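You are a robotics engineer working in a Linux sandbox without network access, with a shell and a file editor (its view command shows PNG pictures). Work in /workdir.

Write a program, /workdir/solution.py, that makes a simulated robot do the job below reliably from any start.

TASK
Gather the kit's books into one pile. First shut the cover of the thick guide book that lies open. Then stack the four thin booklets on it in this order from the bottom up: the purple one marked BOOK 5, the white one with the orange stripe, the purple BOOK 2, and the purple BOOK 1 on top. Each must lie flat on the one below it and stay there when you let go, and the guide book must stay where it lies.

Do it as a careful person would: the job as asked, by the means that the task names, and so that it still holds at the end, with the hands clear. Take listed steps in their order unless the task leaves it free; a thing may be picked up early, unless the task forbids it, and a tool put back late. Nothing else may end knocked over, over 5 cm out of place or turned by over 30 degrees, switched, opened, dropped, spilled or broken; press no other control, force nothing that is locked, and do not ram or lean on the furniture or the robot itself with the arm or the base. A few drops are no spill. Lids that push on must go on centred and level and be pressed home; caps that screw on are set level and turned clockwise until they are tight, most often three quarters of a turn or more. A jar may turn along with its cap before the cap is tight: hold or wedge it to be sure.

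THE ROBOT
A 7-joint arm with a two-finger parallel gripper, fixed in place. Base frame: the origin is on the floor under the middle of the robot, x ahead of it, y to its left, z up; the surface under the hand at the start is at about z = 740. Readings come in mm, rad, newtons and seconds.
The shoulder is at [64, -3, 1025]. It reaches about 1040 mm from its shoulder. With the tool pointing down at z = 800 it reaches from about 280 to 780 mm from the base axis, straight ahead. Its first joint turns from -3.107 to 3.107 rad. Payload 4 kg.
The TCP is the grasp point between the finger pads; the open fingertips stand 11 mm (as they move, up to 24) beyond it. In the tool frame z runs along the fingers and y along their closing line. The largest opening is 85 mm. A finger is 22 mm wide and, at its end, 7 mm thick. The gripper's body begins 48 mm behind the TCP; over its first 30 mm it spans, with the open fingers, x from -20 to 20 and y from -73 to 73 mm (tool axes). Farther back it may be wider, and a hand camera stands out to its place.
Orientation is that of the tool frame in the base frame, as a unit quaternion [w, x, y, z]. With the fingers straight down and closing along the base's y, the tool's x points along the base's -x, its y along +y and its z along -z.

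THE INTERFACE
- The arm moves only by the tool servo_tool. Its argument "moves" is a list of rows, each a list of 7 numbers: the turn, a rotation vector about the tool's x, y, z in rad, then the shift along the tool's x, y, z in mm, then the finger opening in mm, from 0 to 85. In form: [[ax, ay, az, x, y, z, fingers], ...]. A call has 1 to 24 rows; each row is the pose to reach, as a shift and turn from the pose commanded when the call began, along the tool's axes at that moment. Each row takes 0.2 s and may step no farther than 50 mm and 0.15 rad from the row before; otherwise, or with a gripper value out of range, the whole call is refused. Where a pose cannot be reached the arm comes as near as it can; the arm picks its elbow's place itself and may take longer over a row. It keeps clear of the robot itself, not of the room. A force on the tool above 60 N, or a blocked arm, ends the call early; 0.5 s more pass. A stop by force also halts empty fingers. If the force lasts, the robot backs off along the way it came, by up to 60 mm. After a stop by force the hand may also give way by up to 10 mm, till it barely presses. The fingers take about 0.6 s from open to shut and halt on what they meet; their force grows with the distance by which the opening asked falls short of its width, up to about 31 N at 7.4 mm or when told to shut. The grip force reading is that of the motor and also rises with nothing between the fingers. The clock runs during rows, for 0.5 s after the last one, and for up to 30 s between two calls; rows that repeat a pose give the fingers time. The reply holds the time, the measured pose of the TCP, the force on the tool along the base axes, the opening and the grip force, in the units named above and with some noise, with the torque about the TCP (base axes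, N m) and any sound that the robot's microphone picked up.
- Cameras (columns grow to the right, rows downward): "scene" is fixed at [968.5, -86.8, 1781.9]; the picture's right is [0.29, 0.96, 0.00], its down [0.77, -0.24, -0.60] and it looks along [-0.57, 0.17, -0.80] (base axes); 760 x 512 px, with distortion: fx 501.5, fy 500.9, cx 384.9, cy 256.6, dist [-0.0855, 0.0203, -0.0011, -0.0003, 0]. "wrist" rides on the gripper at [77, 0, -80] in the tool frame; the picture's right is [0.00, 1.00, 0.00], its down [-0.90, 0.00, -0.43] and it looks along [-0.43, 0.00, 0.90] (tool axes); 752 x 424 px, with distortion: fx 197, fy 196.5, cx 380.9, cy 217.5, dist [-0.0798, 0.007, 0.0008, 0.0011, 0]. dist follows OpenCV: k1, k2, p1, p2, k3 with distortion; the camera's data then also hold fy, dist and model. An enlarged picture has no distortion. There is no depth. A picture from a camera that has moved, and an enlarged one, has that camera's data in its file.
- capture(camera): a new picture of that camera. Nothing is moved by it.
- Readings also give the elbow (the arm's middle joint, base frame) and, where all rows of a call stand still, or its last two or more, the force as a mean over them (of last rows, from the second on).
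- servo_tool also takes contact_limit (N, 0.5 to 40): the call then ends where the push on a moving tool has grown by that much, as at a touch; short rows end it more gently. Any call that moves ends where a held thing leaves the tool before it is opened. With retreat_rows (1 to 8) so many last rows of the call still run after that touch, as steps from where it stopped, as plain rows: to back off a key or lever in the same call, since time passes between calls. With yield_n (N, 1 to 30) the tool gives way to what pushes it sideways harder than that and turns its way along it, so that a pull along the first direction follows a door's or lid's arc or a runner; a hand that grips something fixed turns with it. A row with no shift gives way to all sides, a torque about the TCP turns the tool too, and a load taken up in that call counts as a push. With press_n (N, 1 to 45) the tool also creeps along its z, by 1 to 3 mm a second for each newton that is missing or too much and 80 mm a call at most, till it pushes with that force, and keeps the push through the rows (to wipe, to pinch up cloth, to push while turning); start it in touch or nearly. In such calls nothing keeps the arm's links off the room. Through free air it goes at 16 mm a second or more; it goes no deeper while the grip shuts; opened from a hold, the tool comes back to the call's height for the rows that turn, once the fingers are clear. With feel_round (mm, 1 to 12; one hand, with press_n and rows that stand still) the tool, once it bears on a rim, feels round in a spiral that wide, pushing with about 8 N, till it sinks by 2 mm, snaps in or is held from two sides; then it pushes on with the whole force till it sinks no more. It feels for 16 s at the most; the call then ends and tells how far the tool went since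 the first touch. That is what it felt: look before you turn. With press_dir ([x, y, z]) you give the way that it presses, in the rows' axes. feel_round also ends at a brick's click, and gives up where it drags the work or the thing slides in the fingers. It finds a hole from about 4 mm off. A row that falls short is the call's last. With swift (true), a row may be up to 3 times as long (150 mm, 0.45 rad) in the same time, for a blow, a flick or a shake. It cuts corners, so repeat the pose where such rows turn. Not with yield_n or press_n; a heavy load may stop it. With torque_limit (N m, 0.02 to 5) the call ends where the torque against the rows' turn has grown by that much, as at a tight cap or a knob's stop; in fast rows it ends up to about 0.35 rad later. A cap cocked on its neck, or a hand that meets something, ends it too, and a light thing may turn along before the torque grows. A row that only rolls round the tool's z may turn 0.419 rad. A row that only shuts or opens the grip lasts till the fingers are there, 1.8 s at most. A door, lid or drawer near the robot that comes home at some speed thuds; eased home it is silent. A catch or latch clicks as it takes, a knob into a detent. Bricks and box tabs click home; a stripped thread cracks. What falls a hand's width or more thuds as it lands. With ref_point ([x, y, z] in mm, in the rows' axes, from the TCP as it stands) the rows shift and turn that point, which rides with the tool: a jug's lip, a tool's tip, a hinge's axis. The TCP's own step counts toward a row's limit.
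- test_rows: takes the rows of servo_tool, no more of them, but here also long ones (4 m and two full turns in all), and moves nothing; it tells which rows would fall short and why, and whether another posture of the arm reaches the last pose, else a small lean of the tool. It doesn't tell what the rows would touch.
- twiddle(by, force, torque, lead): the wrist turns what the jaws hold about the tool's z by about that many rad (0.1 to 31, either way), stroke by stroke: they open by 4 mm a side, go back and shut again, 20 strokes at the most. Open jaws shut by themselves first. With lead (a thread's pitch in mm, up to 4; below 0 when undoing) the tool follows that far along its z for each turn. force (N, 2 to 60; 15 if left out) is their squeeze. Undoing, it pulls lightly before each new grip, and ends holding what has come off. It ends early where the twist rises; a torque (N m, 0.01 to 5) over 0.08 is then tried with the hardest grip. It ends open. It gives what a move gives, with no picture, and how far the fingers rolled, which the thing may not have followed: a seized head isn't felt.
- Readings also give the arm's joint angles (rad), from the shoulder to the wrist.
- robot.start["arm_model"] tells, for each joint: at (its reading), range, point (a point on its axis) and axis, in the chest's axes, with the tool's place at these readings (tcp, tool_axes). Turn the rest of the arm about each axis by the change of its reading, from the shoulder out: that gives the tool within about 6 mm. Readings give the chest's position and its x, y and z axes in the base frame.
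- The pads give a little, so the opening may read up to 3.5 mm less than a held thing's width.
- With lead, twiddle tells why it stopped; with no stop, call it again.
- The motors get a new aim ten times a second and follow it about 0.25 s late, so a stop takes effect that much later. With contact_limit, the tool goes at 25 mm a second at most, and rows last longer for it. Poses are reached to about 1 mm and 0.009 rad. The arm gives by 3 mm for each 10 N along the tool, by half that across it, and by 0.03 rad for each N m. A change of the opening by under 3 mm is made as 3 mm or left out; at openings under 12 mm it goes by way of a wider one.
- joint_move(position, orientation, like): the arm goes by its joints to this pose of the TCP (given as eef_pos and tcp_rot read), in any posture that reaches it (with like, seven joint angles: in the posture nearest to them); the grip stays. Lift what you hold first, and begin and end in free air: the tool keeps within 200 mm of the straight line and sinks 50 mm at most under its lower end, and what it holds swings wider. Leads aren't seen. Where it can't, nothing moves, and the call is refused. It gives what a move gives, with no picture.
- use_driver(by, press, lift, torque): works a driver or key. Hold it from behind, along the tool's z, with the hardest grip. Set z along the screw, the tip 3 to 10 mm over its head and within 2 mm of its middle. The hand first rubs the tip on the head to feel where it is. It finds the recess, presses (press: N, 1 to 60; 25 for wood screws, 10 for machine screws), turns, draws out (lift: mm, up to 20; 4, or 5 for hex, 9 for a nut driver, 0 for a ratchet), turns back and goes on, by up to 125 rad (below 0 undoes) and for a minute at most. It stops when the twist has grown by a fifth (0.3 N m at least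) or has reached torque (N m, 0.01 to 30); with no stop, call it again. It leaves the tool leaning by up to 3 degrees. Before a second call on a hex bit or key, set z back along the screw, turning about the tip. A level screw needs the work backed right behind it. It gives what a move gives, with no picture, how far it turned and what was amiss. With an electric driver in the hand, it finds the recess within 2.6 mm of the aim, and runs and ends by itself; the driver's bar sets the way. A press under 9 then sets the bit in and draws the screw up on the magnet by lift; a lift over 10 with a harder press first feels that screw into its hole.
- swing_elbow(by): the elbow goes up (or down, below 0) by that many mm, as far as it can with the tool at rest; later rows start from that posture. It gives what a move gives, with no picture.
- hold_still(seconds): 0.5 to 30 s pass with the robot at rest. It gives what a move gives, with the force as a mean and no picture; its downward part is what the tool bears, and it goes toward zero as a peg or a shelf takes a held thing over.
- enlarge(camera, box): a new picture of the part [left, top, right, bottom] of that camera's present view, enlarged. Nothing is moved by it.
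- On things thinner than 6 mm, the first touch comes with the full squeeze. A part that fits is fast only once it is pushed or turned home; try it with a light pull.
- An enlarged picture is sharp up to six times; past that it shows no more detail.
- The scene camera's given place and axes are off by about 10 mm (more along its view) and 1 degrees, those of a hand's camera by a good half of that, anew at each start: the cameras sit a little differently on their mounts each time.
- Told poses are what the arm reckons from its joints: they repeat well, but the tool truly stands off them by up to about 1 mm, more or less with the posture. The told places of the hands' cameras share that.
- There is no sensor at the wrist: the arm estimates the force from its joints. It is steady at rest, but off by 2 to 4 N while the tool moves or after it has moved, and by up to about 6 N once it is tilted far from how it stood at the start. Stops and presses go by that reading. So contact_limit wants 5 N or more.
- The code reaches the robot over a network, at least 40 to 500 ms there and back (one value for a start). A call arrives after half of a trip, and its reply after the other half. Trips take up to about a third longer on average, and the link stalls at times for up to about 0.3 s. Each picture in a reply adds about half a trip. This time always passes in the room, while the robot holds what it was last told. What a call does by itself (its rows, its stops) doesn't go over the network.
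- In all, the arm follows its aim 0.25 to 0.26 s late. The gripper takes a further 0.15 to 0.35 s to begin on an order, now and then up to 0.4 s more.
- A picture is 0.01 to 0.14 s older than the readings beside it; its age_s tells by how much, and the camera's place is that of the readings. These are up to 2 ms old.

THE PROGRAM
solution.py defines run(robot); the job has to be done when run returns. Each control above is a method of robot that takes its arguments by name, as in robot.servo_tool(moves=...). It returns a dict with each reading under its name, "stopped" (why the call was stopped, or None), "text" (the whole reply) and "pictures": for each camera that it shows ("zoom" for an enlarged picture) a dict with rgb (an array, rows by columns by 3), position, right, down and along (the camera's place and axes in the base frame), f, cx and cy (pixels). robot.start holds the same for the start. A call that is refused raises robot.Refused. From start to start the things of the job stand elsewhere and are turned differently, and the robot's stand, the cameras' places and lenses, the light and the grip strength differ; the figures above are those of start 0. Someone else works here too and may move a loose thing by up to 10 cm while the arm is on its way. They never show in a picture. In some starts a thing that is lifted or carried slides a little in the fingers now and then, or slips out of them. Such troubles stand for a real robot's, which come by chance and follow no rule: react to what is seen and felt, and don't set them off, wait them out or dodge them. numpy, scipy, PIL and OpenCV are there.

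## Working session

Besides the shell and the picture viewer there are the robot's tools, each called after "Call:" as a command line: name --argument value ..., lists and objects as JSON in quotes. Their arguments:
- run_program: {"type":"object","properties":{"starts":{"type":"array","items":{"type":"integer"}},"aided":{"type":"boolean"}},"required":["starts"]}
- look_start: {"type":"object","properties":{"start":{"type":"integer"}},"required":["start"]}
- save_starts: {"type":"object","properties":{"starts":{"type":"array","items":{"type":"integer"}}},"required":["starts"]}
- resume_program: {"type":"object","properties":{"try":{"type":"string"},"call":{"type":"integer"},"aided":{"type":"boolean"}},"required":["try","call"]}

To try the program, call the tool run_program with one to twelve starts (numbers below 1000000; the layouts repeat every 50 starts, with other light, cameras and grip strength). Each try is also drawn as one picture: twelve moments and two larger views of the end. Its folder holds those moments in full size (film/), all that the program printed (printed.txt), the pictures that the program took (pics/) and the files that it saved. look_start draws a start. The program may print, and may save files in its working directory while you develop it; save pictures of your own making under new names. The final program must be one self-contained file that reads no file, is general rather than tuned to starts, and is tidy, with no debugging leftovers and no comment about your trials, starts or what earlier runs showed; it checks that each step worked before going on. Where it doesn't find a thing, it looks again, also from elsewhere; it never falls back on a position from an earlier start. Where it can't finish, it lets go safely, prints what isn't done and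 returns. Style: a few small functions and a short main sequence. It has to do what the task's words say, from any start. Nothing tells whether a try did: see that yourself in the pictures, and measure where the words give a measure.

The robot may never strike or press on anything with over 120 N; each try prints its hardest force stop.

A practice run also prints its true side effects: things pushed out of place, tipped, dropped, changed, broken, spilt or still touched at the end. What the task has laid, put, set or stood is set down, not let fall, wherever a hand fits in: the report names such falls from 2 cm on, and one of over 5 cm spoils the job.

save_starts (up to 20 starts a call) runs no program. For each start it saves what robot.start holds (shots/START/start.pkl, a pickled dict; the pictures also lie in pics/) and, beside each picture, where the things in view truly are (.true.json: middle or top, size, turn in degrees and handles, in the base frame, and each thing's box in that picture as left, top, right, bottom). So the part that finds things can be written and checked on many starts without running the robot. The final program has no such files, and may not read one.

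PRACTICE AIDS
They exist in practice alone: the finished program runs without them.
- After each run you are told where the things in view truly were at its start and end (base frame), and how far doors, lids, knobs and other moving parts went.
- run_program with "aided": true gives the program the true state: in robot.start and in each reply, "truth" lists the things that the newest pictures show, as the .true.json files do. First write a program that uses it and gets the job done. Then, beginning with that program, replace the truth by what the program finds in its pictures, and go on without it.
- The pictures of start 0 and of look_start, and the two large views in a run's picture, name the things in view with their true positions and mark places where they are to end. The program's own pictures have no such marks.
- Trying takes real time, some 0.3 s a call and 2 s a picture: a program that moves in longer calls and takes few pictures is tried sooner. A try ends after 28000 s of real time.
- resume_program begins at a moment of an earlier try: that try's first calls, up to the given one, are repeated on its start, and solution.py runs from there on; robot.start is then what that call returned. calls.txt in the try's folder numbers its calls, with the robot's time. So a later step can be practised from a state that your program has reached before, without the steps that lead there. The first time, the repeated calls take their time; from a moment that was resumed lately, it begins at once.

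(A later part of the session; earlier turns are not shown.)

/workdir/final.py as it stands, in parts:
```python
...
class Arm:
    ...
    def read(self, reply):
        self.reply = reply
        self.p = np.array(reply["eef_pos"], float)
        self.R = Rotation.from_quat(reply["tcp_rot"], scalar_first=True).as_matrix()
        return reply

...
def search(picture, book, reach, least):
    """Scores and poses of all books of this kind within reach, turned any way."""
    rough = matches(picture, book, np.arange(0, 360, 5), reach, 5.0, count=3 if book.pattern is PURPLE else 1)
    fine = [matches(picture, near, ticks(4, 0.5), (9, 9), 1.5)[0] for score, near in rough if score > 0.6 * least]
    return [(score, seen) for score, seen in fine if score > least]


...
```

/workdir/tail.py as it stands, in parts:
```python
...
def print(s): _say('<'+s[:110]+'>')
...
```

Call:
run_program --starts '[420,416,436,401,405,412,418,427,433,439]'

```text
start 420: the program ran to its end; ended at 370 s after 157 calls; force stops 0; side effects: none; picture: runs/075_start420/film.png
truly, at the start (base frame, mm): guide book cover middle [450.0, -480.0, 772.0], turned to 175.0 degrees (shut 0.0, open 175.0); plan booklet middle [461.0, 16.0, 743.0], turned -180.0 degrees; assembly guide book middle [450.0, -270.0, 751.0], turned 90.0 degrees; plan booklet middle [440.0, 290.0, 743.0], turned -90.0 degrees; plan booklet middle [440.0, 480.0, 743.0], turned -90.0 degrees; plan booklet middle [440.0, 670.0, 743.0], turned -90.0 degrees
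truly, at the end (base frame, mm): guide book cover middle [450.0, -270.0, 763.0], turned to -0.0 degrees (shut 0.0, open 175.0); plan booklet middle [454.0, -279.0, 767.0], turned 91.0 degrees; assembly guide book middle [450.0, -270.0, 751.0], turned 90.0 degrees; plan booklet middle [450.0, -273.0, 773.0], turned -92.0 degrees; plan booklet middle [450.0, -272.0, 778.0], turned -91.0 degrees; plan booklet middle [450.0, -273.0, 784.0], turned -91.0 degrees; finished parts tray middle [670.0, -140.0, 754.0], turned -90.0 degrees; sponge middle [665.0, 15.0, 756.0]
truly, parts that move: guide book cover turns from 0 (shut) to 175 (open) degrees: 175 at the start, -0 to 175 on the way, -0 at the end; plate cleaner spray trigger turns from 0 (shut) to 20 (open) degrees: -0 at the start, -0 to -0 on the way, -0 at the end; parts scale tare button slides from 0 (shut) to 2 (open) mm: -0 at the start, -0 to -0 on the way, -0 at the end
UNFOLD ? n7 edge 329.4 err[8 5 9] [0 2 0] [0 0 0] 
5: [0 0 0] slide -89 30 [-2 -2 0] lift a30 s-48 t-90 [2 -15 2^] 
t: [0 -2 0] slide -33 -350 [-2 2 0] lift a-19 s48 t0 [4 -3 -2^] 
2: [0 -2 0] slide -33 -540 [0 5 -2] lift a-37 s48 t2 [4 -2 -1^] 
1: [0 -2 0] slide -33 -730 [0 14 0] lift a-19 s48 t0 [5 -2 -2^] <The guide is shut and the four booklets are stacked on it.> t369 elbow 1071 j3 2.1

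start 416: the program ran to its end; ended at 402 s after 166 calls; force stops 0; side effects: none; picture: runs/075_start416/film.png
truly, at the start (base frame, mm): guide book cover middle [450.0, -430.0, 772.0], turned to 175.0 degrees (shut 0.0, open 175.0); plan booklet middle [440.0, 40.0, 743.0], turned -90.0 degrees; assembly guide book middle [450.0, -220.0, 751.0], turned 90.0 degrees; plan booklet middle [481.0, 296.0, 743.0], turned 176.0 degrees; plan booklet middle [440.0, 530.0, 743.0], turned -90.0 degrees; plan booklet middle [440.0, 720.0, 743.0], turned -90.0 degrees
truly, at the end (base frame, mm): guide book cover middle [450.0, -220.0, 763.0], turned to -0.0 degrees (shut 0.0, open 175.0); assembly guide book middle [450.0, -220.0, 751.0], turned 90.0 degrees; plan booklet middle [451.0, -220.0, 773.0], turned 91.0 degrees; plan booklet middle [448.0, -223.0, 778.0], turned -91.0 degrees; plan booklet middle [448.0, -221.0, 784.0], turned -91.0 degrees; finished parts tray middle [670.0, -90.0, 754.0], turned -90.0 degrees; plate cleaner spray trigger middle [800.0, -140.0, 920.0], turned to -0.0 degrees (shut 0.0, open 20.0); sponge middle [665.0, 65.0, 756.0]
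truly, parts that move: guide book cover turns from 0 (shut) to 175 (open) degrees: 175 at the start, -0 to 175 on the way, -0 at the end; plate cleaner spray trigger turns from 0 (shut) to 20 (open) degrees: -0 at the start, -0 to -0 on the way, -0 at the end; foot block jaw slides from 0 (shut) to 3 (open) mm: 3 at the start, 3 to 3 on the way, 3 at the end; parts scale tare button slides from 0 (shut) to 2 (open) mm: -0 at the start, -0 to -0 on the way, -0 at the end
UNFOLD n7 edge 328.9 err[1 7 1] [0 0 0] [0 -2 0] 
5: [0 0 0] slide -33 -50 [2 4 7] lift a-19 s48 t-7 [5 -4 -1^] 
t: [-2 0 0] slide -109 -200 [0 0 0] lift a0 s-35 t-86 [0 -4 2^] 
2: [-2 0 0] slide -33 -540 [0 2 0] lift a-56 s48 t0 [4 -2 -1^] 
1: [0 0 0] slide -33 -730 [0 28 0] slide -0 -30 [0 0 0] lift a-56 s48 t0 [4 0 0^] <The guide is shut and the four booklets are stacked on it.> t400 elbow 1097 j3 1.2

start 436: the program ran to its end; ended at 457 s after 175 calls; force stops 0; side effects: none; picture: runs/075_start436/film.png
truly, at the start (base frame, mm): guide book cover middle [400.0, -480.0, 772.0], turned to 175.0 degrees (shut 0.0, open 175.0); plan booklet middle [386.0, 2.0, 743.0], turned 73.0 degrees; assembly guide book middle [400.0, -270.0, 751.0], turned 90.0 degrees; plan booklet middle [390.0, 290.0, 743.0], turned -90.0 degrees; plan booklet middle [390.0, 480.0, 743.0], turned -90.0 degrees; plan booklet middle [390.0, 670.0, 743.0], turned -90.0 degrees; sponge middle [615.0, 15.0, 756.0]; short steel rod middle [566.0, 175.0, 745.0], turned -55.0 degrees; short steel rod middle [587.0, 161.0, 745.0], turned 162.0 degrees; clamp thumb screw middle [700.0, 178.0, 798.0], turned -90.0 degrees; short steel rod middle [635.0, 184.0, 745.0], turned -5.0 degrees
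truly, at the end (base frame, mm): guide book cover middle [400.0, -270.0, 763.0], turned to -0.0 degrees (shut 0.0, open 175.0); plan booklet middle [402.0, -270.0, 767.0], turned 89.0 degrees; assembly guide book middle [400.0, -270.0, 751.0], turned 90.0 degrees; plan booklet middle [398.0, -276.0, 773.0], turned -92.0 degrees; plan booklet middle [404.0, -275.0, 778.0], turned -91.0 degrees; plan booklet middle [400.0, -273.0, 784.0], turned -90.0 degrees; finished parts tray middle [620.0, -140.0, 754.0], turned -90.0 degrees; sponge middle [615.0, 15.0, 756.0]
truly, parts that move: guide book cover turns from 0 (shut) to 175 (open) degrees: 175 at the start, -0 to 175 on the way, -0 at the end; parts scale tare button slides from 0 (shut) to 2 (open) mm: -0 at the start, -0 to -0 on the way, -0 at the end; plate cleaner spray trigger turns from 0 (shut) to 20 (open) degrees: -0 at the start, -0 to -0 on the way, -0 at the end
UNFOLD ? n7 edge 279.1 err[ 5  2 -9] [0 2 0] [0 -2 0] 
5: [0 0 0] NUDGE -29 -0 17 [-26 0 10] NUDGE -3 -0 7 [-4 0 4] slide 4 -50 [2 3 0] lift a-56 s48 t3 [4 -0 0^] 
t: [0 2 0] slide -33 -350 [3 7 8] lift a0 s48 t-8 [3 -5 -2^] 
2: [2 0 0] slide -34 -540 [2 8 -1] lift a-37 s48 t1 [8 -5 0^] 
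1: [2 0 0] slide -34 -730 [0 18 -2] lift a-56 s48 t2 [5 -4 0^] <The guide is shut and the four booklets are stacked on it.> t454 elbow 1117 j3 1.9

start 401: the program ran to its end; ended at 400 s after 173 calls; force stops 0; side effects: none; picture: runs/075_start401/film.png
truly, at the start (base frame, mm): guide book cover middle [450.0, -480.0, 772.0], turned to 175.0 degrees (shut 0.0, open 175.0); plan booklet middle [439.0, -29.0, 743.0], turned -88.0 degrees; assembly guide book middle [450.0, -270.0, 751.0], turned 90.0 degrees; plan booklet middle [443.0, 264.0, 743.0], turned -98.0 degrees; plan booklet middle [440.0, 480.0, 743.0], turned -90.0 degrees; plan booklet middle [440.0, 670.0, 743.0], turned -90.0 degrees
truly, at the end (base frame, mm): guide book cover middle [450.0, -270.0, 763.0], turned to -0.0 degrees (shut 0.0, open 175.0); plan booklet middle [451.0, -275.0, 767.0], turned -92.0 degrees; assembly guide book middle [450.0, -270.0, 751.0], turned 90.0 degrees; plan booklet middle [450.0, -270.0, 773.0], turned -91.0 degrees; plan booklet middle [448.0, -274.0, 778.0], turned -91.0 degrees; plan booklet middle [453.0, -273.0, 784.0], turned -91.0 degrees; finished parts tray middle [670.0, -140.0, 754.0], turned -90.0 degrees; plate cleaner spray trigger middle [800.0, -190.0, 920.0], turned to -0.0 degrees (shut 0.0, open 20.0); sponge middle [665.0, 15.0, 756.0]
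truly, parts that move: guide book cover turns from 0 (shut) to 175 (open) degrees: 175 at the start, -0 to 175 on the way, -0 at the end; plate cleaner spray trigger turns from 0 (shut) to 20 (open) degrees: -0 at the start, -0 to -0 on the way, -0 at the end; parts scale tare button slides from 0 (shut) to 2 (open) mm: -0 at the start, -0 to -0 on the way, -0 at the end; foot block jaw slides from 0 (shut) to 3 (open) mm: 3 at the start, 3 to 3 on the way, 3 at the end
UNFOLD n7 edge 330.4 err[-6 -3 12] [-2 2 0] [2 -2 0] 
5: [0 -2 0] slide -31 -20 [2 0 0] lift a-19 s48 t-2 [5 -4 -2^] 
t: [0 0 0] NUDGE -35 -0 8 [-35 0 5] slide 2 -310 [0 6 1] lift a-56 s48 t2 [5 0 0^] 
2: [0 2 0] slide -32 -540 [0 6 0] lift a-19 s48 t0 [4 -4 -1^] 
1: [2 2 0] slide -33 -730 [5 22 2] slide -6 -10 [3 2 -0] lift a-19 s48 t-2 [8 -2 -1^] <The guide is shut and the four booklets are stacked on it.> t398 elbow 1129 j3 1.9

start 405: the program ran to its end; ended at 445 s after 166 calls; force stops 0; side effects: none; picture: runs/075_start405/film.png
truly, at the start (base frame, mm): guide book cover middle [450.0, -480.0, 772.0], turned to 175.0 degrees (shut 0.0, open 175.0); plan booklet middle [440.0, -10.0, 743.0], turned -90.0 degrees; assembly guide book middle [450.0, -270.0, 751.0], turned 90.0 degrees; plan booklet middle [469.0, 245.0, 743.0], turned 2.0 degrees; plan booklet middle [440.0, 480.0, 743.0], turned -90.0 degrees; plan booklet middle [440.0, 670.0, 743.0], turned -90.0 degrees
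truly, at the end (base frame, mm): guide book cover middle [450.0, -270.0, 763.0], turned to -0.0 degrees (shut 0.0, open 175.0); assembly guide book middle [450.0, -270.0, 751.0], turned 90.0 degrees; plan booklet middle [457.0, -264.0, 773.0], turned -89.0 degrees; plan booklet middle [449.0, -274.0, 778.0], turned -91.0 degrees; plan booklet middle [451.0, -275.0, 784.0], turned -91.0 degrees; finished parts tray middle [670.0, -140.0, 754.0], turned -90.0 degrees; plate cleaner spray trigger middle [800.0, -190.0, 920.0], turned to -0.0 degrees (shut 0.0, open 20.0); sponge middle [665.0, 15.0, 756.0]
truly, parts that move: guide book cover turns from 0 (shut) to 175 (open) degrees: 175 at the start, -0 to 175 on the way, -0 at the end; plate cleaner spray trigger turns from 0 (shut) to 20 (open) degrees: -0 at the start, -0 to -0 on the way, -0 at the end; parts scale tare button slides from 0 (shut) to 2 (open) mm: -0 at the start, -0 to -0 on the way, -0 at the end; foot block jaw slides from 0 (shut) to 3 (open) mm: 3 at the start, 3 to 3 on the way, 3 at the end
UNFOLD ? ? n7 edge 330.0 err[1 8 5] [0 -2 0] [2 0 0] 
5: [2 -2 0] slide -35 -50 <BOOK 5: it has been moved> [0 -30 -2] slide -34 -10 [2 0 -0] lift a-37 s48 t2 [6 0 0^] 
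t: [0 0 0] slide -99 -110 [3 40 -0] lift a0 s-35 t-92 [6 0 1^] 
2: [2 2 0] slide -35 -540 [0 -2 -1] lift a-19 s48 t1 [4 -5 0^] 
1: [2 2 0] slide -35 -730 [0 12 -2] lift a-37 s48 t2 [6 -6 -1^] <The guide is shut and the four booklets are stacked on it.> t442 elbow 1115 j3 2.2

start 412: the program ran to its end; ended at 370 s after 155 calls; force stops 0; side effects: none; picture: runs/075_start412/film.png
truly, at the start (base frame, mm): guide book cover middle [197.0, -397.0, 772.0], turned to 175.0 degrees (shut 0.0, open 175.0); plan booklet middle [371.0, -51.0, 743.0], turned -171.0 degrees; assembly guide book middle [405.0, -367.0, 751.0], turned 8.0 degrees; plan booklet middle [394.0, 198.0, 743.0], turned 88.0 degrees; plan booklet middle [390.0, 430.0, 743.0], turned -90.0 degrees; plan booklet middle [390.0, 620.0, 743.0], turned -90.0 degrees; short steel rod middle [566.0, 125.0, 745.0], turned -55.0 degrees; short steel rod middle [587.0, 111.0, 745.0], turned 162.0 degrees
truly, at the end (base frame, mm): guide book cover middle [405.0, -369.0, 763.0], turned to -0.0 degrees (shut 0.0, open 175.0); plan booklet middle [405.0, -371.0, 767.0], turned -173.0 degrees; assembly guide book middle [405.0, -369.0, 751.0], turned 9.0 degrees; plan booklet middle [406.0, -367.0, 773.0], turned 10.0 degrees; plan booklet middle [405.0, -365.0, 778.0], turned -170.0 degrees; plan booklet middle [407.0, -376.0, 784.0], turned -171.0 degrees; finished parts tray middle [620.0, -190.0, 754.0], turned -90.0 degrees; plate cleaner spray trigger middle [750.0, -240.0, 920.0], turned to -0.0 degrees (shut 0.0, open 20.0); spare nut bag middle [521.0, -652.0, 749.0], turned -90.0 degrees; sponge middle [615.0, -35.0, 756.0]
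truly, parts that move: guide book cover turns from 0 (shut) to 175 (open) degrees: 175 at the start, -0 to 175 on the way, -0 at the end; second motor shaft turns from 0 (shut) to 360 (open) degrees: 0 at the start, 0 to 0 on the way, 0 at the end; parts scale tare button slides from 0 (shut) to 2 (open) mm: -0 at the start, -0 to -0 on the way, -0 at the end; plate cleaner spray trigger turns from 0 (shut) to 20 (open) degrees: -0 at the start, -0 to -0 on the way, -0 at the end
UNFOLD n7 edge 279.2 err[-1  8 -3] [0 0 0] [-2 -2 0] 
5: [0 0 0] slide -49 -30 [4 2 -6] lift a0 s48 t5 [7 -2 -2^] 
t: [-2 0 0] slide -36 -120 [2 4 0] lift a0 s-48 t-80 [2 -5 2^] 
2: [0 -2 0] slide -33 -280 [2 2 0] lift a0 s-48 t-82 [2 -2 2^] 
1: [0 0 0] slide -33 -470 [-2 4 2] lift a0 s-48 t-84 [4 -14 0^] <The guide is shut and the four booklets are stacked on it.> t368 elbow 1084 j3 1.3

start 418: the program ran to its end; ended at 490 s after 184 calls; force stops 1, the hardest at 60 N; side effects: none; picture: runs/075_start418/film.png
truly, at the start (base frame, mm): guide book cover middle [400.0, -530.0, 772.0], turned to 175.0 degrees (shut 0.0, open 175.0); plan booklet middle [390.0, -60.0, 743.0], turned -90.0 degrees; assembly guide book middle [400.0, -320.0, 751.0], turned 90.0 degrees; plan booklet middle [354.0, 181.0, 743.0], turned 7.0 degrees; plan booklet middle [390.0, 430.0, 743.0], turned -90.0 degrees; plan booklet middle [411.0, 637.0, 743.0], turned 86.0 degrees
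truly, at the end (base frame, mm): guide book cover middle [400.0, -320.0, 763.0], turned to -0.0 degrees (shut 0.0, open 175.0); plan booklet middle [396.0, -325.0, 767.0], turned -90.0 degrees; assembly guide book middle [400.0, -320.0, 751.0], turned 90.0 degrees; plan booklet middle [405.0, -317.0, 773.0], turned -88.0 degrees; plan booklet middle [400.0, -322.0, 778.0], turned -91.0 degrees; plan booklet middle [398.0, -324.0, 784.0], turned 88.0 degrees; finished parts tray middle [620.0, -190.0, 754.0], turned -90.0 degrees; plate cleaner spray trigger middle [750.0, -240.0, 920.0], turned to -0.0 degrees (shut 0.0, open 20.0); sponge middle [615.0, -35.0, 756.0]
truly, parts that move: guide book cover turns from 0 (shut) to 175 (open) degrees: 175 at the start, -0 to 175 on the way, -0 at the end; plate cleaner spray trigger turns from 0 (shut) to 20 (open) degrees: -0 at the start, -0 to -0 on the way, -0 at the end; parts scale tare button slides from 0 (shut) to 2 (open) mm: -0 at the start, -0 to -0 on the way, -0 at the end; dryer dial turns from -45 (shut) to 45 (open) degrees: -45 at the start, -45 to -45 on the way, -45 at the end
UNFOLD n7 edge 280.7 err[ 0  2 -6] [-2 2 0] [2 0 0] 
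5: [0 0 0] slide -31 -50 [0 0 0] lift a-19 s35 t0 [2 -4 -1^] 
t: [0 0 -0] NUDGE -30 -0 -7 [-27 3 2] lift a0 s-48 t-99 [4 -3 2^] 
2: [0 2 0] slide -31 -540 [-2 4 -2] lift a0 s48 t2 [-10 -6 -2^] NUDGE 16 6 2 [15 5 0^] 
1: [0 0 -0] slide -53 -740 <BOOK 1: stopped in row 21: the force on the tool passed its limit at 60 N (the readings are from after the sto> [-50 -544 0++++] slide -3 -190 [-3 0 -2] lift a-19 s48 t6 [5 -4 -1^] <The guide is shut and the four booklets are stacked on it.> t488 elbow 1103 j3 1.3

start 427: the program ran to its end; ended at 381 s after 156 calls; force stops 0; side effects: none; picture: runs/075_start427/film.png
truly, at the start (base frame, mm): guide book cover middle [202.0, -223.0, 772.0], turned to 175.0 degrees (shut 0.0, open 175.0); plan booklet middle [390.0, 40.0, 743.0], turned -90.0 degrees; assembly guide book middle [412.0, -217.0, 751.0], turned 2.0 degrees; plan booklet middle [397.0, 284.0, 743.0], turned -87.0 degrees; plan booklet middle [390.0, 530.0, 743.0], turned -90.0 degrees; plan booklet middle [393.0, 753.0, 743.0], turned 96.0 degrees
truly, at the end (base frame, mm): guide book cover middle [412.0, -218.0, 763.0], turned to -0.0 degrees (shut 0.0, open 175.0); plan booklet middle [412.0, -226.0, 767.0], turned -179.0 degrees; assembly guide book middle [412.0, -218.0, 751.0], turned 2.0 degrees; plan booklet middle [415.0, -219.0, 773.0], turned -176.0 degrees; plan booklet middle [415.0, -218.0, 778.0], turned -176.0 degrees; plan booklet middle [414.0, -218.0, 784.0], turned 3.0 degrees; finished parts tray middle [620.0, -90.0, 754.0], turned -90.0 degrees; plate cleaner spray trigger middle [750.0, -140.0, 920.0], turned to -0.0 degrees (shut 0.0, open 20.0); sponge middle [615.0, 65.0, 756.0]
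truly, parts that move: guide book cover turns from 0 (shut) to 175 (open) degrees: 175 at the start, -0 to 175 on the way, -0 at the end; plate cleaner spray trigger turns from 0 (shut) to 20 (open) degrees: -0 at the start, -0 to -0 on the way, -0 at the end; parts scale tare button slides from 0 (shut) to 2 (open) mm: -0 at the start, -0 to -0 on the way, -0 at the end; foot block jaw slides from 0 (shut) to 3 (open) mm: 3 at the start, 3 to 3 on the way, 3 at the end; dryer dial turns from -45 (shut) to 45 (open) degrees: -45 at the start, -45 to -45 on the way, -45 at the end
UNFOLD n7 edge 279.5 err[ 6  3 -4] [-2 0 -0] [2 -2 0] 
5: [0 -2 0] slide -33 40 [2 -2 0] lift a0 s-48 t-88 [-1 -14 -2^] 
t: [0 0 0] slide -39 40 [2 0 0] lift a0 s-48 t-91 [4 -4 2^] 
2: [0 2 0] slide -33 -390 [5 6 4] lift a19 s-48 t-92 [3 -5 2^] 
1: [2 2 0] slide -38 -250 [2 17 3] lift a0 s-48 t-97 [3 -6 2^] <The guide is shut and the four booklets are stacked on it.> t379 elbow 1038 j3 1.9

start 433: the program ran to its end; ended at 493 s after 187 calls; force stops 0; side effects: none; picture: runs/075_start433/film.png
truly, at the start (base frame, mm): guide book cover middle [450.0, -480.0, 772.0], turned to 175.0 degrees (shut 0.0, open 175.0); plan booklet middle [471.0, 7.0, 743.0], turned -165.0 degrees; assembly guide book middle [450.0, -270.0, 751.0], turned 90.0 degrees; plan booklet middle [440.0, 290.0, 743.0], turned -90.0 degrees; plan booklet middle [440.0, 480.0, 743.0], turned -90.0 degrees; plan booklet middle [440.0, 670.0, 743.0], turned -90.0 degrees
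truly, at the end (base frame, mm): guide book cover middle [450.0, -270.0, 763.0], turned to -0.0 degrees (shut 0.0, open 175.0); plan booklet middle [466.0, -271.0, 767.0], turned 94.0 degrees; assembly guide book middle [450.0, -270.0, 751.0], turned 90.0 degrees; plan booklet middle [454.0, -270.0, 773.0], turned -90.0 degrees; plan booklet middle [449.0, -270.0, 778.0], turned -91.0 degrees; plan booklet middle [450.0, -274.0, 784.0], turned -91.0 degrees; finished parts tray middle [670.0, -140.0, 754.0], turned -90.0 degrees; plate cleaner spray trigger middle [800.0, -190.0, 920.0], turned to -0.0 degrees (shut 0.0, open 20.0); sponge middle [665.0, 15.0, 756.0]
truly, parts that move: guide book cover turns from 0 (shut) to 175 (open) degrees: 175 at the start, -0 to 175 on the way, -0 at the end; plate cleaner spray trigger turns from 0 (shut) to 20 (open) degrees: -0 at the start, -0 to -0 on the way, -0 at the end; parts scale tare button slides from 0 (shut) to 2 (open) mm: -0 at the start, -0 to -0 on the way, -0 at the end; foot block jaw slides from 0 (shut) to 3 (open) mm: 3 at the start, 3 to 3 on the way, 3 at the end
UNFOLD n7 edge 329.2 err[-3  2 -3] [-2 3 0] [2 -2 0] 
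5: [-0 -4 0] NUDGE -99 -0 -15 [-96 0 -11] slide 2 30 [0 -2 0] lift a61 s-48 t-94 [12 -22 5^] NUDGE -12 16 -5 [-12 15 -2^] 
t: [0 0 0] slide -31 -340 [-2 2 -1] lift a-37 s48 t1 [8 0 0^] 
2: [2 2 0] slide -33 -540 [-2 2 0] lift a-19 s48 t0 <BOOK 2: it has been moved> [0 0 0] 
t: [0 -2 0^] [0 0 0] lift a-56 s35 t0 [4 0 0^] 
1: [2 2 0] slide -33 -730 [-5 0 0] lift a-19 s48 t0 [5 -4 0^] <The guide is shut and the four booklets are stacked on it.> t491 elbow 1059 j3 1.1

start 439: the program ran to its end; ended at 402 s after 171 calls; force stops 0; side effects: none; picture: runs/075_start439/film.png
truly, at the start (base frame, mm): guide book cover middle [209.0, -222.0, 772.0], turned to 175.0 degrees (shut 0.0, open 175.0); plan booklet middle [398.0, 131.0, 743.0], turned 96.0 degrees; assembly guide book middle [419.0, -220.0, 751.0], turned 1.0 degrees; plan booklet middle [390.0, 340.0, 743.0], turned -90.0 degrees; plan booklet middle [390.0, 530.0, 743.0], turned -90.0 degrees; plan booklet middle [390.0, 720.0, 743.0], turned -90.0 degrees
truly, at the end (base frame, mm): guide book cover middle [419.0, -221.0, 763.0], turned to -0.0 degrees (shut 0.0, open 175.0); plan booklet middle [420.0, -211.0, 767.0], turned 2.0 degrees; assembly guide book middle [419.0, -221.0, 751.0], turned 1.0 degrees; plan booklet middle [422.0, -222.0, 773.0], turned -178.0 degrees; plan booklet middle [417.0, -219.0, 778.0], turned -179.0 degrees; plan booklet middle [418.0, -218.0, 784.0], turned -179.0 degrees; finished parts tray middle [620.0, -90.0, 754.0], turned -90.0 degrees; sponge middle [615.0, 65.0, 756.0]
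truly, parts that move: guide book cover turns from 0 (shut) to 175 (open) degrees: 175 at the start, -0 to 175 on the way, -0 at the end; parts scale tare button slides from 0 (shut) to 2 (open) mm: -0 at the start, -0 to -0 on the way, -0 at the end; plate cleaner spray trigger turns from 0 (shut) to 20 (open) degrees: -0 at the start, -0 to -0 on the way, -0 at the end
UNFOLD n7 edge 280.2 err[ -1  -3 -11] [-2 0 -1] [0 0 0] 
5: [0 0 0] NUDGE -40 -0 -6 [-42 -2 -4] lift a0 s-48 t-92 [4 4 2^] 
t: [2 0 0] slide -32 -210 <white booklet: it has been moved> [24 -58 2] slide -55 0 [0 2 0] lift a0 s-48 t-92 [4 -6 2^] 
2: [0 0 0] slide -32 -400 [3 6 4] lift a0 s-48 t-94 [0 -3 -0^] 
1: [0 0 0] slide -32 -590 [2 5 4] lift a0 s-48 t-94 [5 15 2^] NUDGE -5 -21 -2 [-5 -18 -1^] <The guide is shut and the four booklets are stacked on it.> t400 elbow 1140 j3 1.8
```

```bash
cd /workdir && cp final.py final_v7.py && cp final.py solution.py && python - <<'E'
import ast,re
src=open('solution.py').read(); t=ast.parse(src)
names=[n.name for n in ast.walk(t) if isinstance(n,(ast.FunctionDef,ast.ClassDef))]
names+=[x.id for n in t.body if isinstance(n,ast.Assign) for tg in n.targets for x in ast.walk(tg) if isinstance(x,ast.Name)]
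print('unused:',[n for n in names if len(re.findall(r'\b'+n+r'\b',src))<2])
print('file/truth use:',re.findall(r'open\(|truth|pickle|imwrite|imread',src))
print('comments:',[l.strip() for l in src.splitlines() if '#' in l and not l.strip().startswith('# ---') and not re.search(r'[#.]{9}',l)])
E
```

```text
unused: []
file/truth use: []
comments: ['# A cover is described by rectangles that stand out from their surroundings in a colour channel:', "# channel, weight, extent toward the title's end, extent to the left.", "RIM = 8.5  # width of the dark band along the table's edge", "POSTS = (((60.0, 0.0), 48.0), ((-45.0, 175.0), 28.0))  # the arm's foot and the mast: place, radius", 'MOST_SWING = np.radians(100)  # of the arm to the left, before it meets the mast', 'PITCH = np.radians(30)  # slope of a finger that goes under an edge', 'TILT = np.radians(18)  # slope of a carried booklet', 'GAPE = 48.0  # opening of the fingers round an edge', 'BITE = 38.0  # length of finger under an edge that it meets squarely', 'CREEP = 6.0  # how far a booklet slides from the hand while it is taken up and let down', "OVERHANG = 47.0  # of a booklet over the table's edge, where it is taken", 'PRESS_DEPTH = 4.5  # how far the fingers are aimed into a booklet to slide it', "TURN_RATE = np.radians(0.17)  # by which a booklet follows the fingers' turn, for each mm that it slides", 'digit = np.kron([[mark == "#" for mark in row] for row in rows.split()], np.ones((2, 2), np.float32))']
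```

Call:
run_program --starts '[40,41,42,43,44,45,46,47,48,49]'

```text
start 40: the program ran to its end; ended at 432 s after 157 calls; force stops 0; side effects: none; picture: runs/076_start40/film.png
truly, at the start (base frame, mm): guide book cover middle [450.0, -530.0, 772.0], turned to 175.0 degrees (shut 0.0, open 175.0); plan booklet middle [459.0, -67.0, 743.0], turned -176.0 degrees; assembly guide book middle [450.0, -320.0, 751.0], turned 90.0 degrees; plan booklet middle [445.0, 205.0, 743.0], turned -84.0 degrees; plan booklet middle [440.0, 430.0, 743.0], turned -90.0 degrees; plan booklet middle [440.0, 620.0, 743.0], turned -90.0 degrees
truly, at the end (base frame, mm): guide book cover middle [450.0, -320.0, 763.0], turned to -0.0 degrees (shut 0.0, open 175.0); plan booklet middle [459.0, -331.0, 767.0], turned 174.0 degrees; assembly guide book middle [450.0, -320.0, 751.0], turned 90.0 degrees; plan booklet middle [460.0, -331.0, 773.0], turned -95.0 degrees; plan booklet middle [445.0, -324.0, 778.0], turned -91.0 degrees; plan booklet middle [453.0, -324.0, 784.0], turned -90.0 degrees; finished parts tray middle [670.0, -190.0, 754.0], turned -90.0 degrees; plate cleaner spray trigger middle [800.0, -240.0, 920.0], turned to -0.0 degrees (shut 0.0, open 20.0); sponge middle [665.0, -35.0, 756.0]
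truly, parts that move: guide book cover turns from 0 (shut) to 175 (open) degrees: 175 at the start, -0 to 175 on the way, -0 at the end; plate cleaner spray trigger turns from 0 (shut) to 20 (open) degrees: -0 at the start, -0 to -0 on the way, -0 at the end; foot block jaw slides from 0 (shut) to 3 (open) mm: 3 at the start, 3 to 3 on the way, 3 at the end; parts scale tare button slides from 0 (shut) to 2 (open) mm: -0 at the start, -0 to -0 on the way, -0 at the end
The guide is shut and the four booklets are stacked on it.

start 41: the program ran to its end; ended at 383 s after 157 calls; force stops 0; side effects: none; picture: runs/076_start41/film.png
truly, at the start (base frame, mm): guide book cover middle [450.0, -530.0, 772.0], turned to 175.0 degrees (shut 0.0, open 175.0); plan booklet middle [458.0, 0.0, 743.0], turned 97.0 degrees; assembly guide book middle [450.0, -320.0, 751.0], turned 90.0 degrees; plan booklet middle [440.0, 240.0, 743.0], turned -90.0 degrees; plan booklet middle [440.0, 430.0, 743.0], turned -90.0 degrees; plan booklet middle [440.0, 620.0, 743.0], turned -90.0 degrees; large steel nut middle [627.0, 305.0, 747.0], turned -52.0 degrees; large steel nut middle [633.0, 287.0, 747.0], turned -36.0 degrees; large steel nut middle [641.0, 248.0, 747.0], turned -76.0 degrees; large steel nut middle [649.0, 300.0, 747.0], turned -43.0 degrees; yellow nut tray middle [655.0, 275.0, 751.0], turned -90.0 degrees; short steel rod middle [616.0, 125.0, 745.0], turned -55.0 degrees; large steel nut middle [668.0, 274.0, 747.0], turned -72.0 degrees
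truly, at the end (base frame, mm): guide book cover middle [450.0, -320.0, 763.0], turned to -0.0 degrees (shut 0.0, open 175.0); plan booklet middle [442.0, -324.0, 767.0], turned 89.0 degrees; assembly guide book middle [450.0, -320.0, 751.0], turned 90.0 degrees; plan booklet middle [448.0, -325.0, 773.0], turned -91.0 degrees; plan booklet middle [455.0, -324.0, 778.0], turned -92.0 degrees; plan booklet middle [449.0, -326.0, 784.0], turned -92.0 degrees; finished parts tray middle [670.0, -190.0, 754.0], turned -90.0 degrees; plate cleaner spray trigger middle [800.0, -240.0, 920.0], turned to -0.0 degrees (shut 0.0, open 20.0); sponge middle [665.0, -35.0, 756.0]
truly, parts that move: guide book cover turns from 0 (shut) to 175 (open) degrees: 175 at the start, -0 to 175 on the way, -0 at the end; plate cleaner spray trigger turns from 0 (shut) to 20 (open) degrees: -0 at the start, -0 to -0 on the way, -0 at the end; foot block jaw slides from 0 (shut) to 3 (open) mm: 3 at the start, 3 to 3 on the way, 3 at the end; parts scale tare button slides from 0 (shut) to 2 (open) mm: -0 at the start, -0 to -0 on the way, -0 at the end
The guide is shut and the four booklets are stacked on it.

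start 42: the program ran to its end; ended at 359 s after 157 calls; force stops 0; side effects: none; picture: runs/076_start42/film.png
truly, at the start (base frame, mm): guide book cover middle [279.0, -224.0, 772.0], turned to 175.0 degrees (shut 0.0, open 175.0); plan booklet middle [498.0, 71.0, 743.0], turned -76.0 degrees; assembly guide book middle [488.0, -233.0, 751.0], turned -3.0 degrees; plan booklet middle [490.0, 290.0, 743.0], turned -90.0 degrees; plan booklet middle [490.0, 480.0, 743.0], turned -90.0 degrees; plan booklet middle [490.0, 670.0, 743.0], turned -90.0 degrees
truly, at the end (base frame, mm): guide book cover middle [488.0, -233.0, 763.0], turned to -0.0 degrees (shut 0.0, open 175.0); plan booklet middle [495.0, -245.0, 767.0], turned 179.0 degrees; assembly guide book middle [488.0, -233.0, 751.0], turned -2.0 degrees; plan booklet middle [488.0, -242.0, 773.0], turned 178.0 degrees; plan booklet middle [490.0, -230.0, 778.0], turned 178.0 degrees; plan booklet middle [488.0, -238.0, 784.0], turned 178.0 degrees; finished parts tray middle [720.0, -140.0, 754.0], turned -90.0 degrees; sponge middle [715.0, 15.0, 756.0]
truly, parts that move: guide book cover turns from 0 (shut) to 175 (open) degrees: 175 at the start, -0 to 175 on the way, -0 at the end; foot block jaw slides from 0 (shut) to 3 (open) mm: 3 at the start, 3 to 3 on the way, 3 at the end; plate cleaner spray trigger turns from 0 (shut) to 20 (open) degrees: -0 at the start, -0 to -0 on the way, -0 at the end; parts scale tare button slides from 0 (shut) to 2 (open) mm: -0 at the start, -0 to -0 on the way, -0 at the end; dryer dial turns from -45 (shut) to 45 (open) degrees: -45 at the start, -45 to -45 on the way, -45 at the end; orange pulley bearing slides from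 0 (shut) to 6 (open) mm: 0 at the start, 0 to 0 on the way, 0 at the end
The guide is shut and the four booklets are stacked on it.

start 43: the program ran to its end; ended at 394 s after 175 calls; force stops 0; side effects: none; picture: runs/076_start43/film.png
truly, at the start (base frame, mm): guide book cover middle [500.0, -480.0, 772.0], turned to 175.0 degrees (shut 0.0, open 175.0); plan booklet middle [540.0, -9.0, 743.0], turned 1.0 degrees; assembly guide book middle [500.0, -270.0, 751.0], turned 90.0 degrees; plan booklet middle [490.0, 290.0, 743.0], turned -90.0 degrees; plan booklet middle [490.0, 480.0, 743.0], turned -90.0 degrees; plan booklet middle [490.0, 670.0, 743.0], turned -90.0 degrees
truly, at the end (base frame, mm): guide book cover middle [500.0, -270.0, 763.0], turned to -0.0 degrees (shut 0.0, open 175.0); plan booklet middle [504.0, -271.0, 767.0], turned -87.0 degrees; assembly guide book middle [500.0, -270.0, 751.0], turned 90.0 degrees; plan booklet middle [496.0, -275.0, 778.0], turned -92.0 degrees; plan booklet middle [501.0, -276.0, 784.0], turned -92.0 degrees; finished parts tray middle [720.0, -140.0, 754.0], turned -90.0 degrees; plate cleaner spray trigger middle [850.0, -190.0, 920.0], turned to -0.0 degrees (shut 0.0, open 20.0); sponge middle [715.0, 15.0, 756.0]
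truly, parts that move: guide book cover turns from 0 (shut) to 175 (open) degrees: 175 at the start, -0 to 175 on the way, -0 at the end; plate cleaner spray trigger turns from 0 (shut) to 20 (open) degrees: -0 at the start, -0 to -0 on the way, -0 at the end; parts scale tare button slides from 0 (shut) to 2 (open) mm: -0 at the start, -0 to -0 on the way, -0 at the end; dryer dial turns from -45 (shut) to 45 (open) degrees: -45 at the start, -45 to -45 on the way, -45 at the end
BOOK 2: it has been moved
The guide is shut and the four booklets are stacked on it.

start 44: the program ran to its end; ended at 416 s after 156 calls; force stops 0; side effects: none; picture: runs/076_start44/film.png
truly, at the start (base frame, mm): guide book cover middle [200.0, -312.0, 772.0], turned to 175.0 degrees (shut 0.0, open 175.0); plan booklet middle [462.0, 11.0, 743.0], turned -164.0 degrees; assembly guide book middle [409.0, -319.0, 751.0], turned -2.0 degrees; plan booklet middle [440.0, 290.0, 743.0], turned -90.0 degrees; plan booklet middle [440.0, 480.0, 743.0], turned -90.0 degrees; plan booklet middle [440.0, 670.0, 743.0], turned -90.0 degrees
truly, at the end (base frame, mm): guide book cover middle [409.0, -320.0, 763.0], turned to -0.0 degrees (shut 0.0, open 175.0); plan booklet middle [408.0, -324.0, 767.0], turned 177.0 degrees; assembly guide book middle [409.0, -320.0, 751.0], turned -2.0 degrees; plan booklet middle [410.0, -319.0, 773.0], turned 179.0 degrees; plan booklet middle [409.0, -318.0, 778.0], turned 179.0 degrees; plan booklet middle [408.0, -317.0, 784.0], turned 179.0 degrees; finished parts tray middle [670.0, -140.0, 754.0], turned -90.0 degrees
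truly, parts that move: guide book cover turns from 0 (shut) to 175 (open) degrees: 175 at the start, -0 to 175 on the way, -0 at the end; plate cleaner spray trigger turns from 0 (shut) to 20 (open) degrees: -0 at the start, -0 to -0 on the way, -0 at the end; parts scale tare button slides from 0 (shut) to 2 (open) mm: -0 at the start, -0 to -0 on the way, -0 at the end; orange pulley bearing slides from 0 (shut) to 6 (open) mm: 0 at the start, 0 to 0 on the way, 0 at the end
The guide is shut and the four booklets are stacked on it.

start 45: the program ran to its end; ended at 397 s after 158 calls; force stops 0; side effects: none; picture: runs/076_start45/film.png
truly, at the start (base frame, mm): guide book cover middle [500.0, -480.0, 772.0], turned to 175.0 degrees (shut 0.0, open 175.0); plan booklet middle [514.0, -7.0, 743.0], turned 93.0 degrees; assembly guide book middle [500.0, -270.0, 751.0], turned 90.0 degrees; plan booklet middle [456.0, 241.0, 743.0], turned -4.0 degrees; plan booklet middle [490.0, 480.0, 743.0], turned -90.0 degrees; plan booklet middle [490.0, 670.0, 743.0], turned -90.0 degrees
truly, at the end (base frame, mm): guide book cover middle [500.0, -270.0, 763.0], turned to -0.0 degrees (shut 0.0, open 175.0); assembly guide book middle [500.0, -270.0, 751.0], turned 90.0 degrees; plan booklet middle [498.0, -281.0, 773.0], turned -93.0 degrees; plan booklet middle [510.0, -272.0, 778.0], turned -90.0 degrees; plan booklet middle [493.0, -274.0, 784.0], turned -92.0 degrees; finished parts tray middle [720.0, -140.0, 754.0], turned -90.0 degrees; sponge middle [715.0, 15.0, 756.0]
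truly, parts that move: guide book cover turns from 0 (shut) to 175 (open) degrees: 175 at the start, -0 to 175 on the way, -0 at the end; inner tension screw turns from 0 (shut) to 1080 (open) degrees: 0 at the start, 0 to 0 on the way, 0 at the end; inner tension plunger slides from 0 (shut) to 2 (open) mm: 0 at the start, 0 to 0 on the way, 0 at the end; plate cleaner spray trigger turns from 0 (shut) to 20 (open) degrees: -0 at the start, -0 to -0 on the way, -0 at the end; parts scale tare button slides from 0 (shut) to 2 (open) mm: -0 at the start, -0 to -0 on the way, -0 at the end
The guide is shut and the four booklets are stacked on it.

start 46: the program ran to its end; ended at 407 s after 155 calls; force stops 0; side effects: none; picture: runs/076_start46/film.png
truly, at the start (base frame, mm): guide book cover middle [252.0, -274.0, 772.0], turned to 175.0 degrees (shut 0.0, open 175.0); plan booklet middle [441.0, 70.0, 743.0], turned 100.0 degrees; assembly guide book middle [460.0, -249.0, 751.0], turned 7.0 degrees; plan booklet middle [440.0, 290.0, 743.0], turned -90.0 degrees; plan booklet middle [440.0, 480.0, 743.0], turned -90.0 degrees; plan booklet middle [440.0, 670.0, 743.0], turned -90.0 degrees; plate cleaner spray trigger middle [800.0, -190.0, 920.0], turned to -0.0 degrees (shut 0.0, open 20.0)
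truly, at the end (base frame, mm): guide book cover middle [460.0, -250.0, 763.0], turned to -0.0 degrees (shut 0.0, open 175.0); plan booklet middle [458.0, -252.0, 767.0], turned 8.0 degrees; assembly guide book middle [460.0, -250.0, 751.0], turned 7.0 degrees; plan booklet middle [462.0, -250.0, 773.0], turned -172.0 degrees; plan booklet middle [460.0, -245.0, 778.0], turned -172.0 degrees; plan booklet middle [463.0, -250.0, 784.0], turned -172.0 degrees; finished parts tray middle [670.0, -140.0, 754.0], turned -90.0 degrees; plate cleaner spray trigger middle [800.0, -190.0, 920.0], turned to -0.0 degrees (shut 0.0, open 20.0); sponge middle [665.0, 15.0, 756.0]
truly, parts that move: guide book cover turns from 0 (shut) to 175 (open) degrees: 175 at the start, -0 to 175 on the way, -0 at the end; plate cleaner spray trigger turns from 0 (shut) to 20 (open) degrees: -0 at the start, -0 to -0 on the way, -0 at the end; parts scale tare button slides from 0 (shut) to 2 (open) mm: -0 at the start, -0 to -0 on the way, -0 at the end; foot block jaw slides from 0 (shut) to 3 (open) mm: 3 at the start, 3 to 3 on the way, 3 at the end
The guide is shut and the four booklets are stacked on it.

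start 47: the program ran to its end; ended at 444 s after 157 calls; force stops 0; side effects: none; picture: runs/076_start47/film.png
truly, at the start (base frame, mm): guide book cover middle [450.0, -480.0, 772.0], turned to 175.0 degrees (shut 0.0, open 175.0); plan booklet middle [440.0, 60.0, 743.0], turned -84.0 degrees; assembly guide book middle [450.0, -270.0, 751.0], turned 90.0 degrees; plan booklet middle [440.0, 290.0, 743.0], turned -90.0 degrees; plan booklet middle [440.0, 480.0, 743.0], turned -90.0 degrees; plan booklet middle [432.0, 701.0, 743.0], turned -94.0 degrees; plate cleaner spray trigger middle [800.0, -190.0, 920.0], turned to -0.0 degrees (shut 0.0, open 20.0)
truly, at the end (base frame, mm): guide book cover middle [450.0, -270.0, 763.0], turned to -0.0 degrees (shut 0.0, open 175.0); plan booklet middle [454.0, -276.0, 767.0], turned -92.0 degrees; assembly guide book middle [450.0, -270.0, 751.0], turned 90.0 degrees; plan booklet middle [449.0, -273.0, 773.0], turned -91.0 degrees; plan booklet middle [456.0, -273.0, 778.0], turned -90.0 degrees; plan booklet middle [451.0, -273.0, 784.0], turned -91.0 degrees; finished parts tray middle [670.0, -140.0, 754.0], turned -90.0 degrees; plate cleaner spray trigger middle [800.0, -190.0, 920.0], turned to -0.0 degrees (shut 0.0, open 20.0); sponge middle [665.0, 15.0, 756.0]
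truly, parts that move: guide book cover turns from 0 (shut) to 175 (open) degrees: 175 at the start, -0 to 175 on the way, -0 at the end; plate cleaner spray trigger turns from 0 (shut) to 20 (open) degrees: -0 at the start, -0 to -0 on the way, -0 at the end; parts scale tare button slides from 0 (shut) to 2 (open) mm: -0 at the start, -0 to -0 on the way, -0 at the end; foot block jaw slides from 0 (shut) to 3 (open) mm: 3 at the start, 3 to 3 on the way, 3 at the end
The guide is shut and the four booklets are stacked on it.

start 48: the program ran to its end; ended at 384 s after 157 calls; force stops 0; side effects: none; picture: runs/076_start48/film.png
truly, at the start (base frame, mm): guide book cover middle [400.0, -480.0, 772.0], turned to 175.0 degrees (shut 0.0, open 175.0); plan booklet middle [424.0, -1.0, 743.0], turned -6.0 degrees; assembly guide book middle [400.0, -270.0, 751.0], turned 90.0 degrees; plan booklet middle [390.0, 290.0, 743.0], turned -90.0 degrees; plan booklet middle [390.0, 480.0, 743.0], turned -90.0 degrees; plan booklet middle [390.0, 670.0, 743.0], turned -90.0 degrees; plate cleaner spray trigger middle [750.0, -190.0, 920.0], turned to -0.0 degrees (shut 0.0, open 20.0); finished parts tray middle [620.0, -140.0, 754.0], turned -90.0 degrees
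truly, at the end (base frame, mm): guide book cover middle [400.0, -270.0, 763.0], turned to -0.0 degrees (shut 0.0, open 175.0); plan booklet middle [402.0, -269.0, 767.0], turned -89.0 degrees; assembly guide book middle [400.0, -270.0, 751.0], turned 90.0 degrees; plan booklet middle [403.0, -271.0, 773.0], turned -90.0 degrees; plan booklet middle [399.0, -271.0, 778.0], turned -90.0 degrees; plan booklet middle [399.0, -270.0, 784.0], turned -90.0 degrees; finished parts tray middle [620.0, -140.0, 754.0], turned -90.0 degrees; plate cleaner spray trigger middle [750.0, -190.0, 920.0], turned to -0.0 degrees (shut 0.0, open 20.0); sponge middle [615.0, 15.0, 756.0]
truly, parts that move: guide book cover turns from 0 (shut) to 175 (open) degrees: 175 at the start, -0 to 175 on the way, -0 at the end; plate cleaner spray trigger turns from 0 (shut) to 20 (open) degrees: -0 at the start, -0 to -0 on the way, -0 at the end; parts scale tare button slides from 0 (shut) to 2 (open) mm: -0 at the start, -0 to -0 on the way, -0 at the end; dryer dial turns from -45 (shut) to 45 (open) degrees: -45 at the start, -45 to -45 on the way, -45 at the end; orange pulley bearing slides from 0 (shut) to 6 (open) mm: 0 at the start, 0 to 0 on the way, 0 at the end
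The guide is shut and the four booklets are stacked on it.

start 49: the program ran to its end; ended at 382 s after 163 calls; force stops 0; side effects: none; picture: runs/076_start49/film.png
truly, at the start (base frame, mm): guide book cover middle [400.0, -530.0, 772.0], turned to 175.0 degrees (shut 0.0, open 175.0); plan booklet middle [405.0, -48.0, 743.0], turned -1.0 degrees; assembly guide book middle [400.0, -320.0, 751.0], turned 90.0 degrees; plan booklet middle [390.0, 240.0, 743.0], turned -90.0 degrees; plan booklet middle [390.0, 430.0, 743.0], turned -90.0 degrees; plan booklet middle [390.0, 620.0, 743.0], turned -90.0 degrees
truly, at the end (base frame, mm): guide book cover middle [400.0, -320.0, 763.0], turned to -0.0 degrees (shut 0.0, open 175.0); plan booklet middle [398.0, -321.0, 767.0], turned -91.0 degrees; assembly guide book middle [400.0, -320.0, 751.0], turned 90.0 degrees; plan booklet middle [397.0, -323.0, 773.0], turned -91.0 degrees; plan booklet middle [401.0, -321.0, 778.0], turned -91.0 degrees; plan booklet middle [400.0, -323.0, 784.0], turned -90.0 degrees; finished parts tray middle [620.0, -190.0, 754.0], turned -90.0 degrees; plate cleaner spray trigger middle [750.0, -240.0, 920.0], turned to -0.0 degrees (shut 0.0, open 20.0); sponge middle [615.0, -35.0, 756.0]
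truly, parts that move: guide book cover turns from 0 (shut) to 175 (open) degrees: 175 at the start, -0 to 175 on the way, -0 at the end; plate cleaner spray trigger turns from 0 (shut) to 20 (open) degrees: -0 at the start, -0 to -0 on the way, -0 at the end; parts scale tare button slides from 0 (shut) to 2 (open) mm: -0 at the start, -0 to -0 on the way, -0 at the end; foot block jaw slides from 0 (shut) to 3 (open) mm: 3 at the start, 3 to 3 on the way, 3 at the end
white booklet: it has been moved
The guide is shut and the four booklets are stacked on it.
```

```bash
cd /workdir && ls runs/076_start43/pics | wc -l && ls runs/076_start43/pics | tail -14 && cat runs/076_start43/pics/$(ls runs/076_start43/pics | grep wrist | grep json | grep -v true | tail -1) | head -c 600
```

```text
112
181_wrist.json
181_wrist.png
186_wrist.json
186_wrist.png
187_zoom.json
187_zoom.png
192_wrist.json
192_wrist.png
205_wrist.json
205_wrist.png
207_wrist.json
207_wrist.png
208_zoom.json
208_zoom.png
{"position": [492.4, -272.9, 1081.2], "right": [-0.533, -0.8462, -0.0027], "down": [-0.8146, 0.5123, 0.2719], "along": [-0.2287, 0.1471, -0.9623], "f": 197.0, "cx": 380.9, "cy": 217.5, "fy": 196.5, "dist": [-0.0798, 0.007, 0.0008, 0.0011, 0], "model": "radial", "age_s": 0.056}
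```

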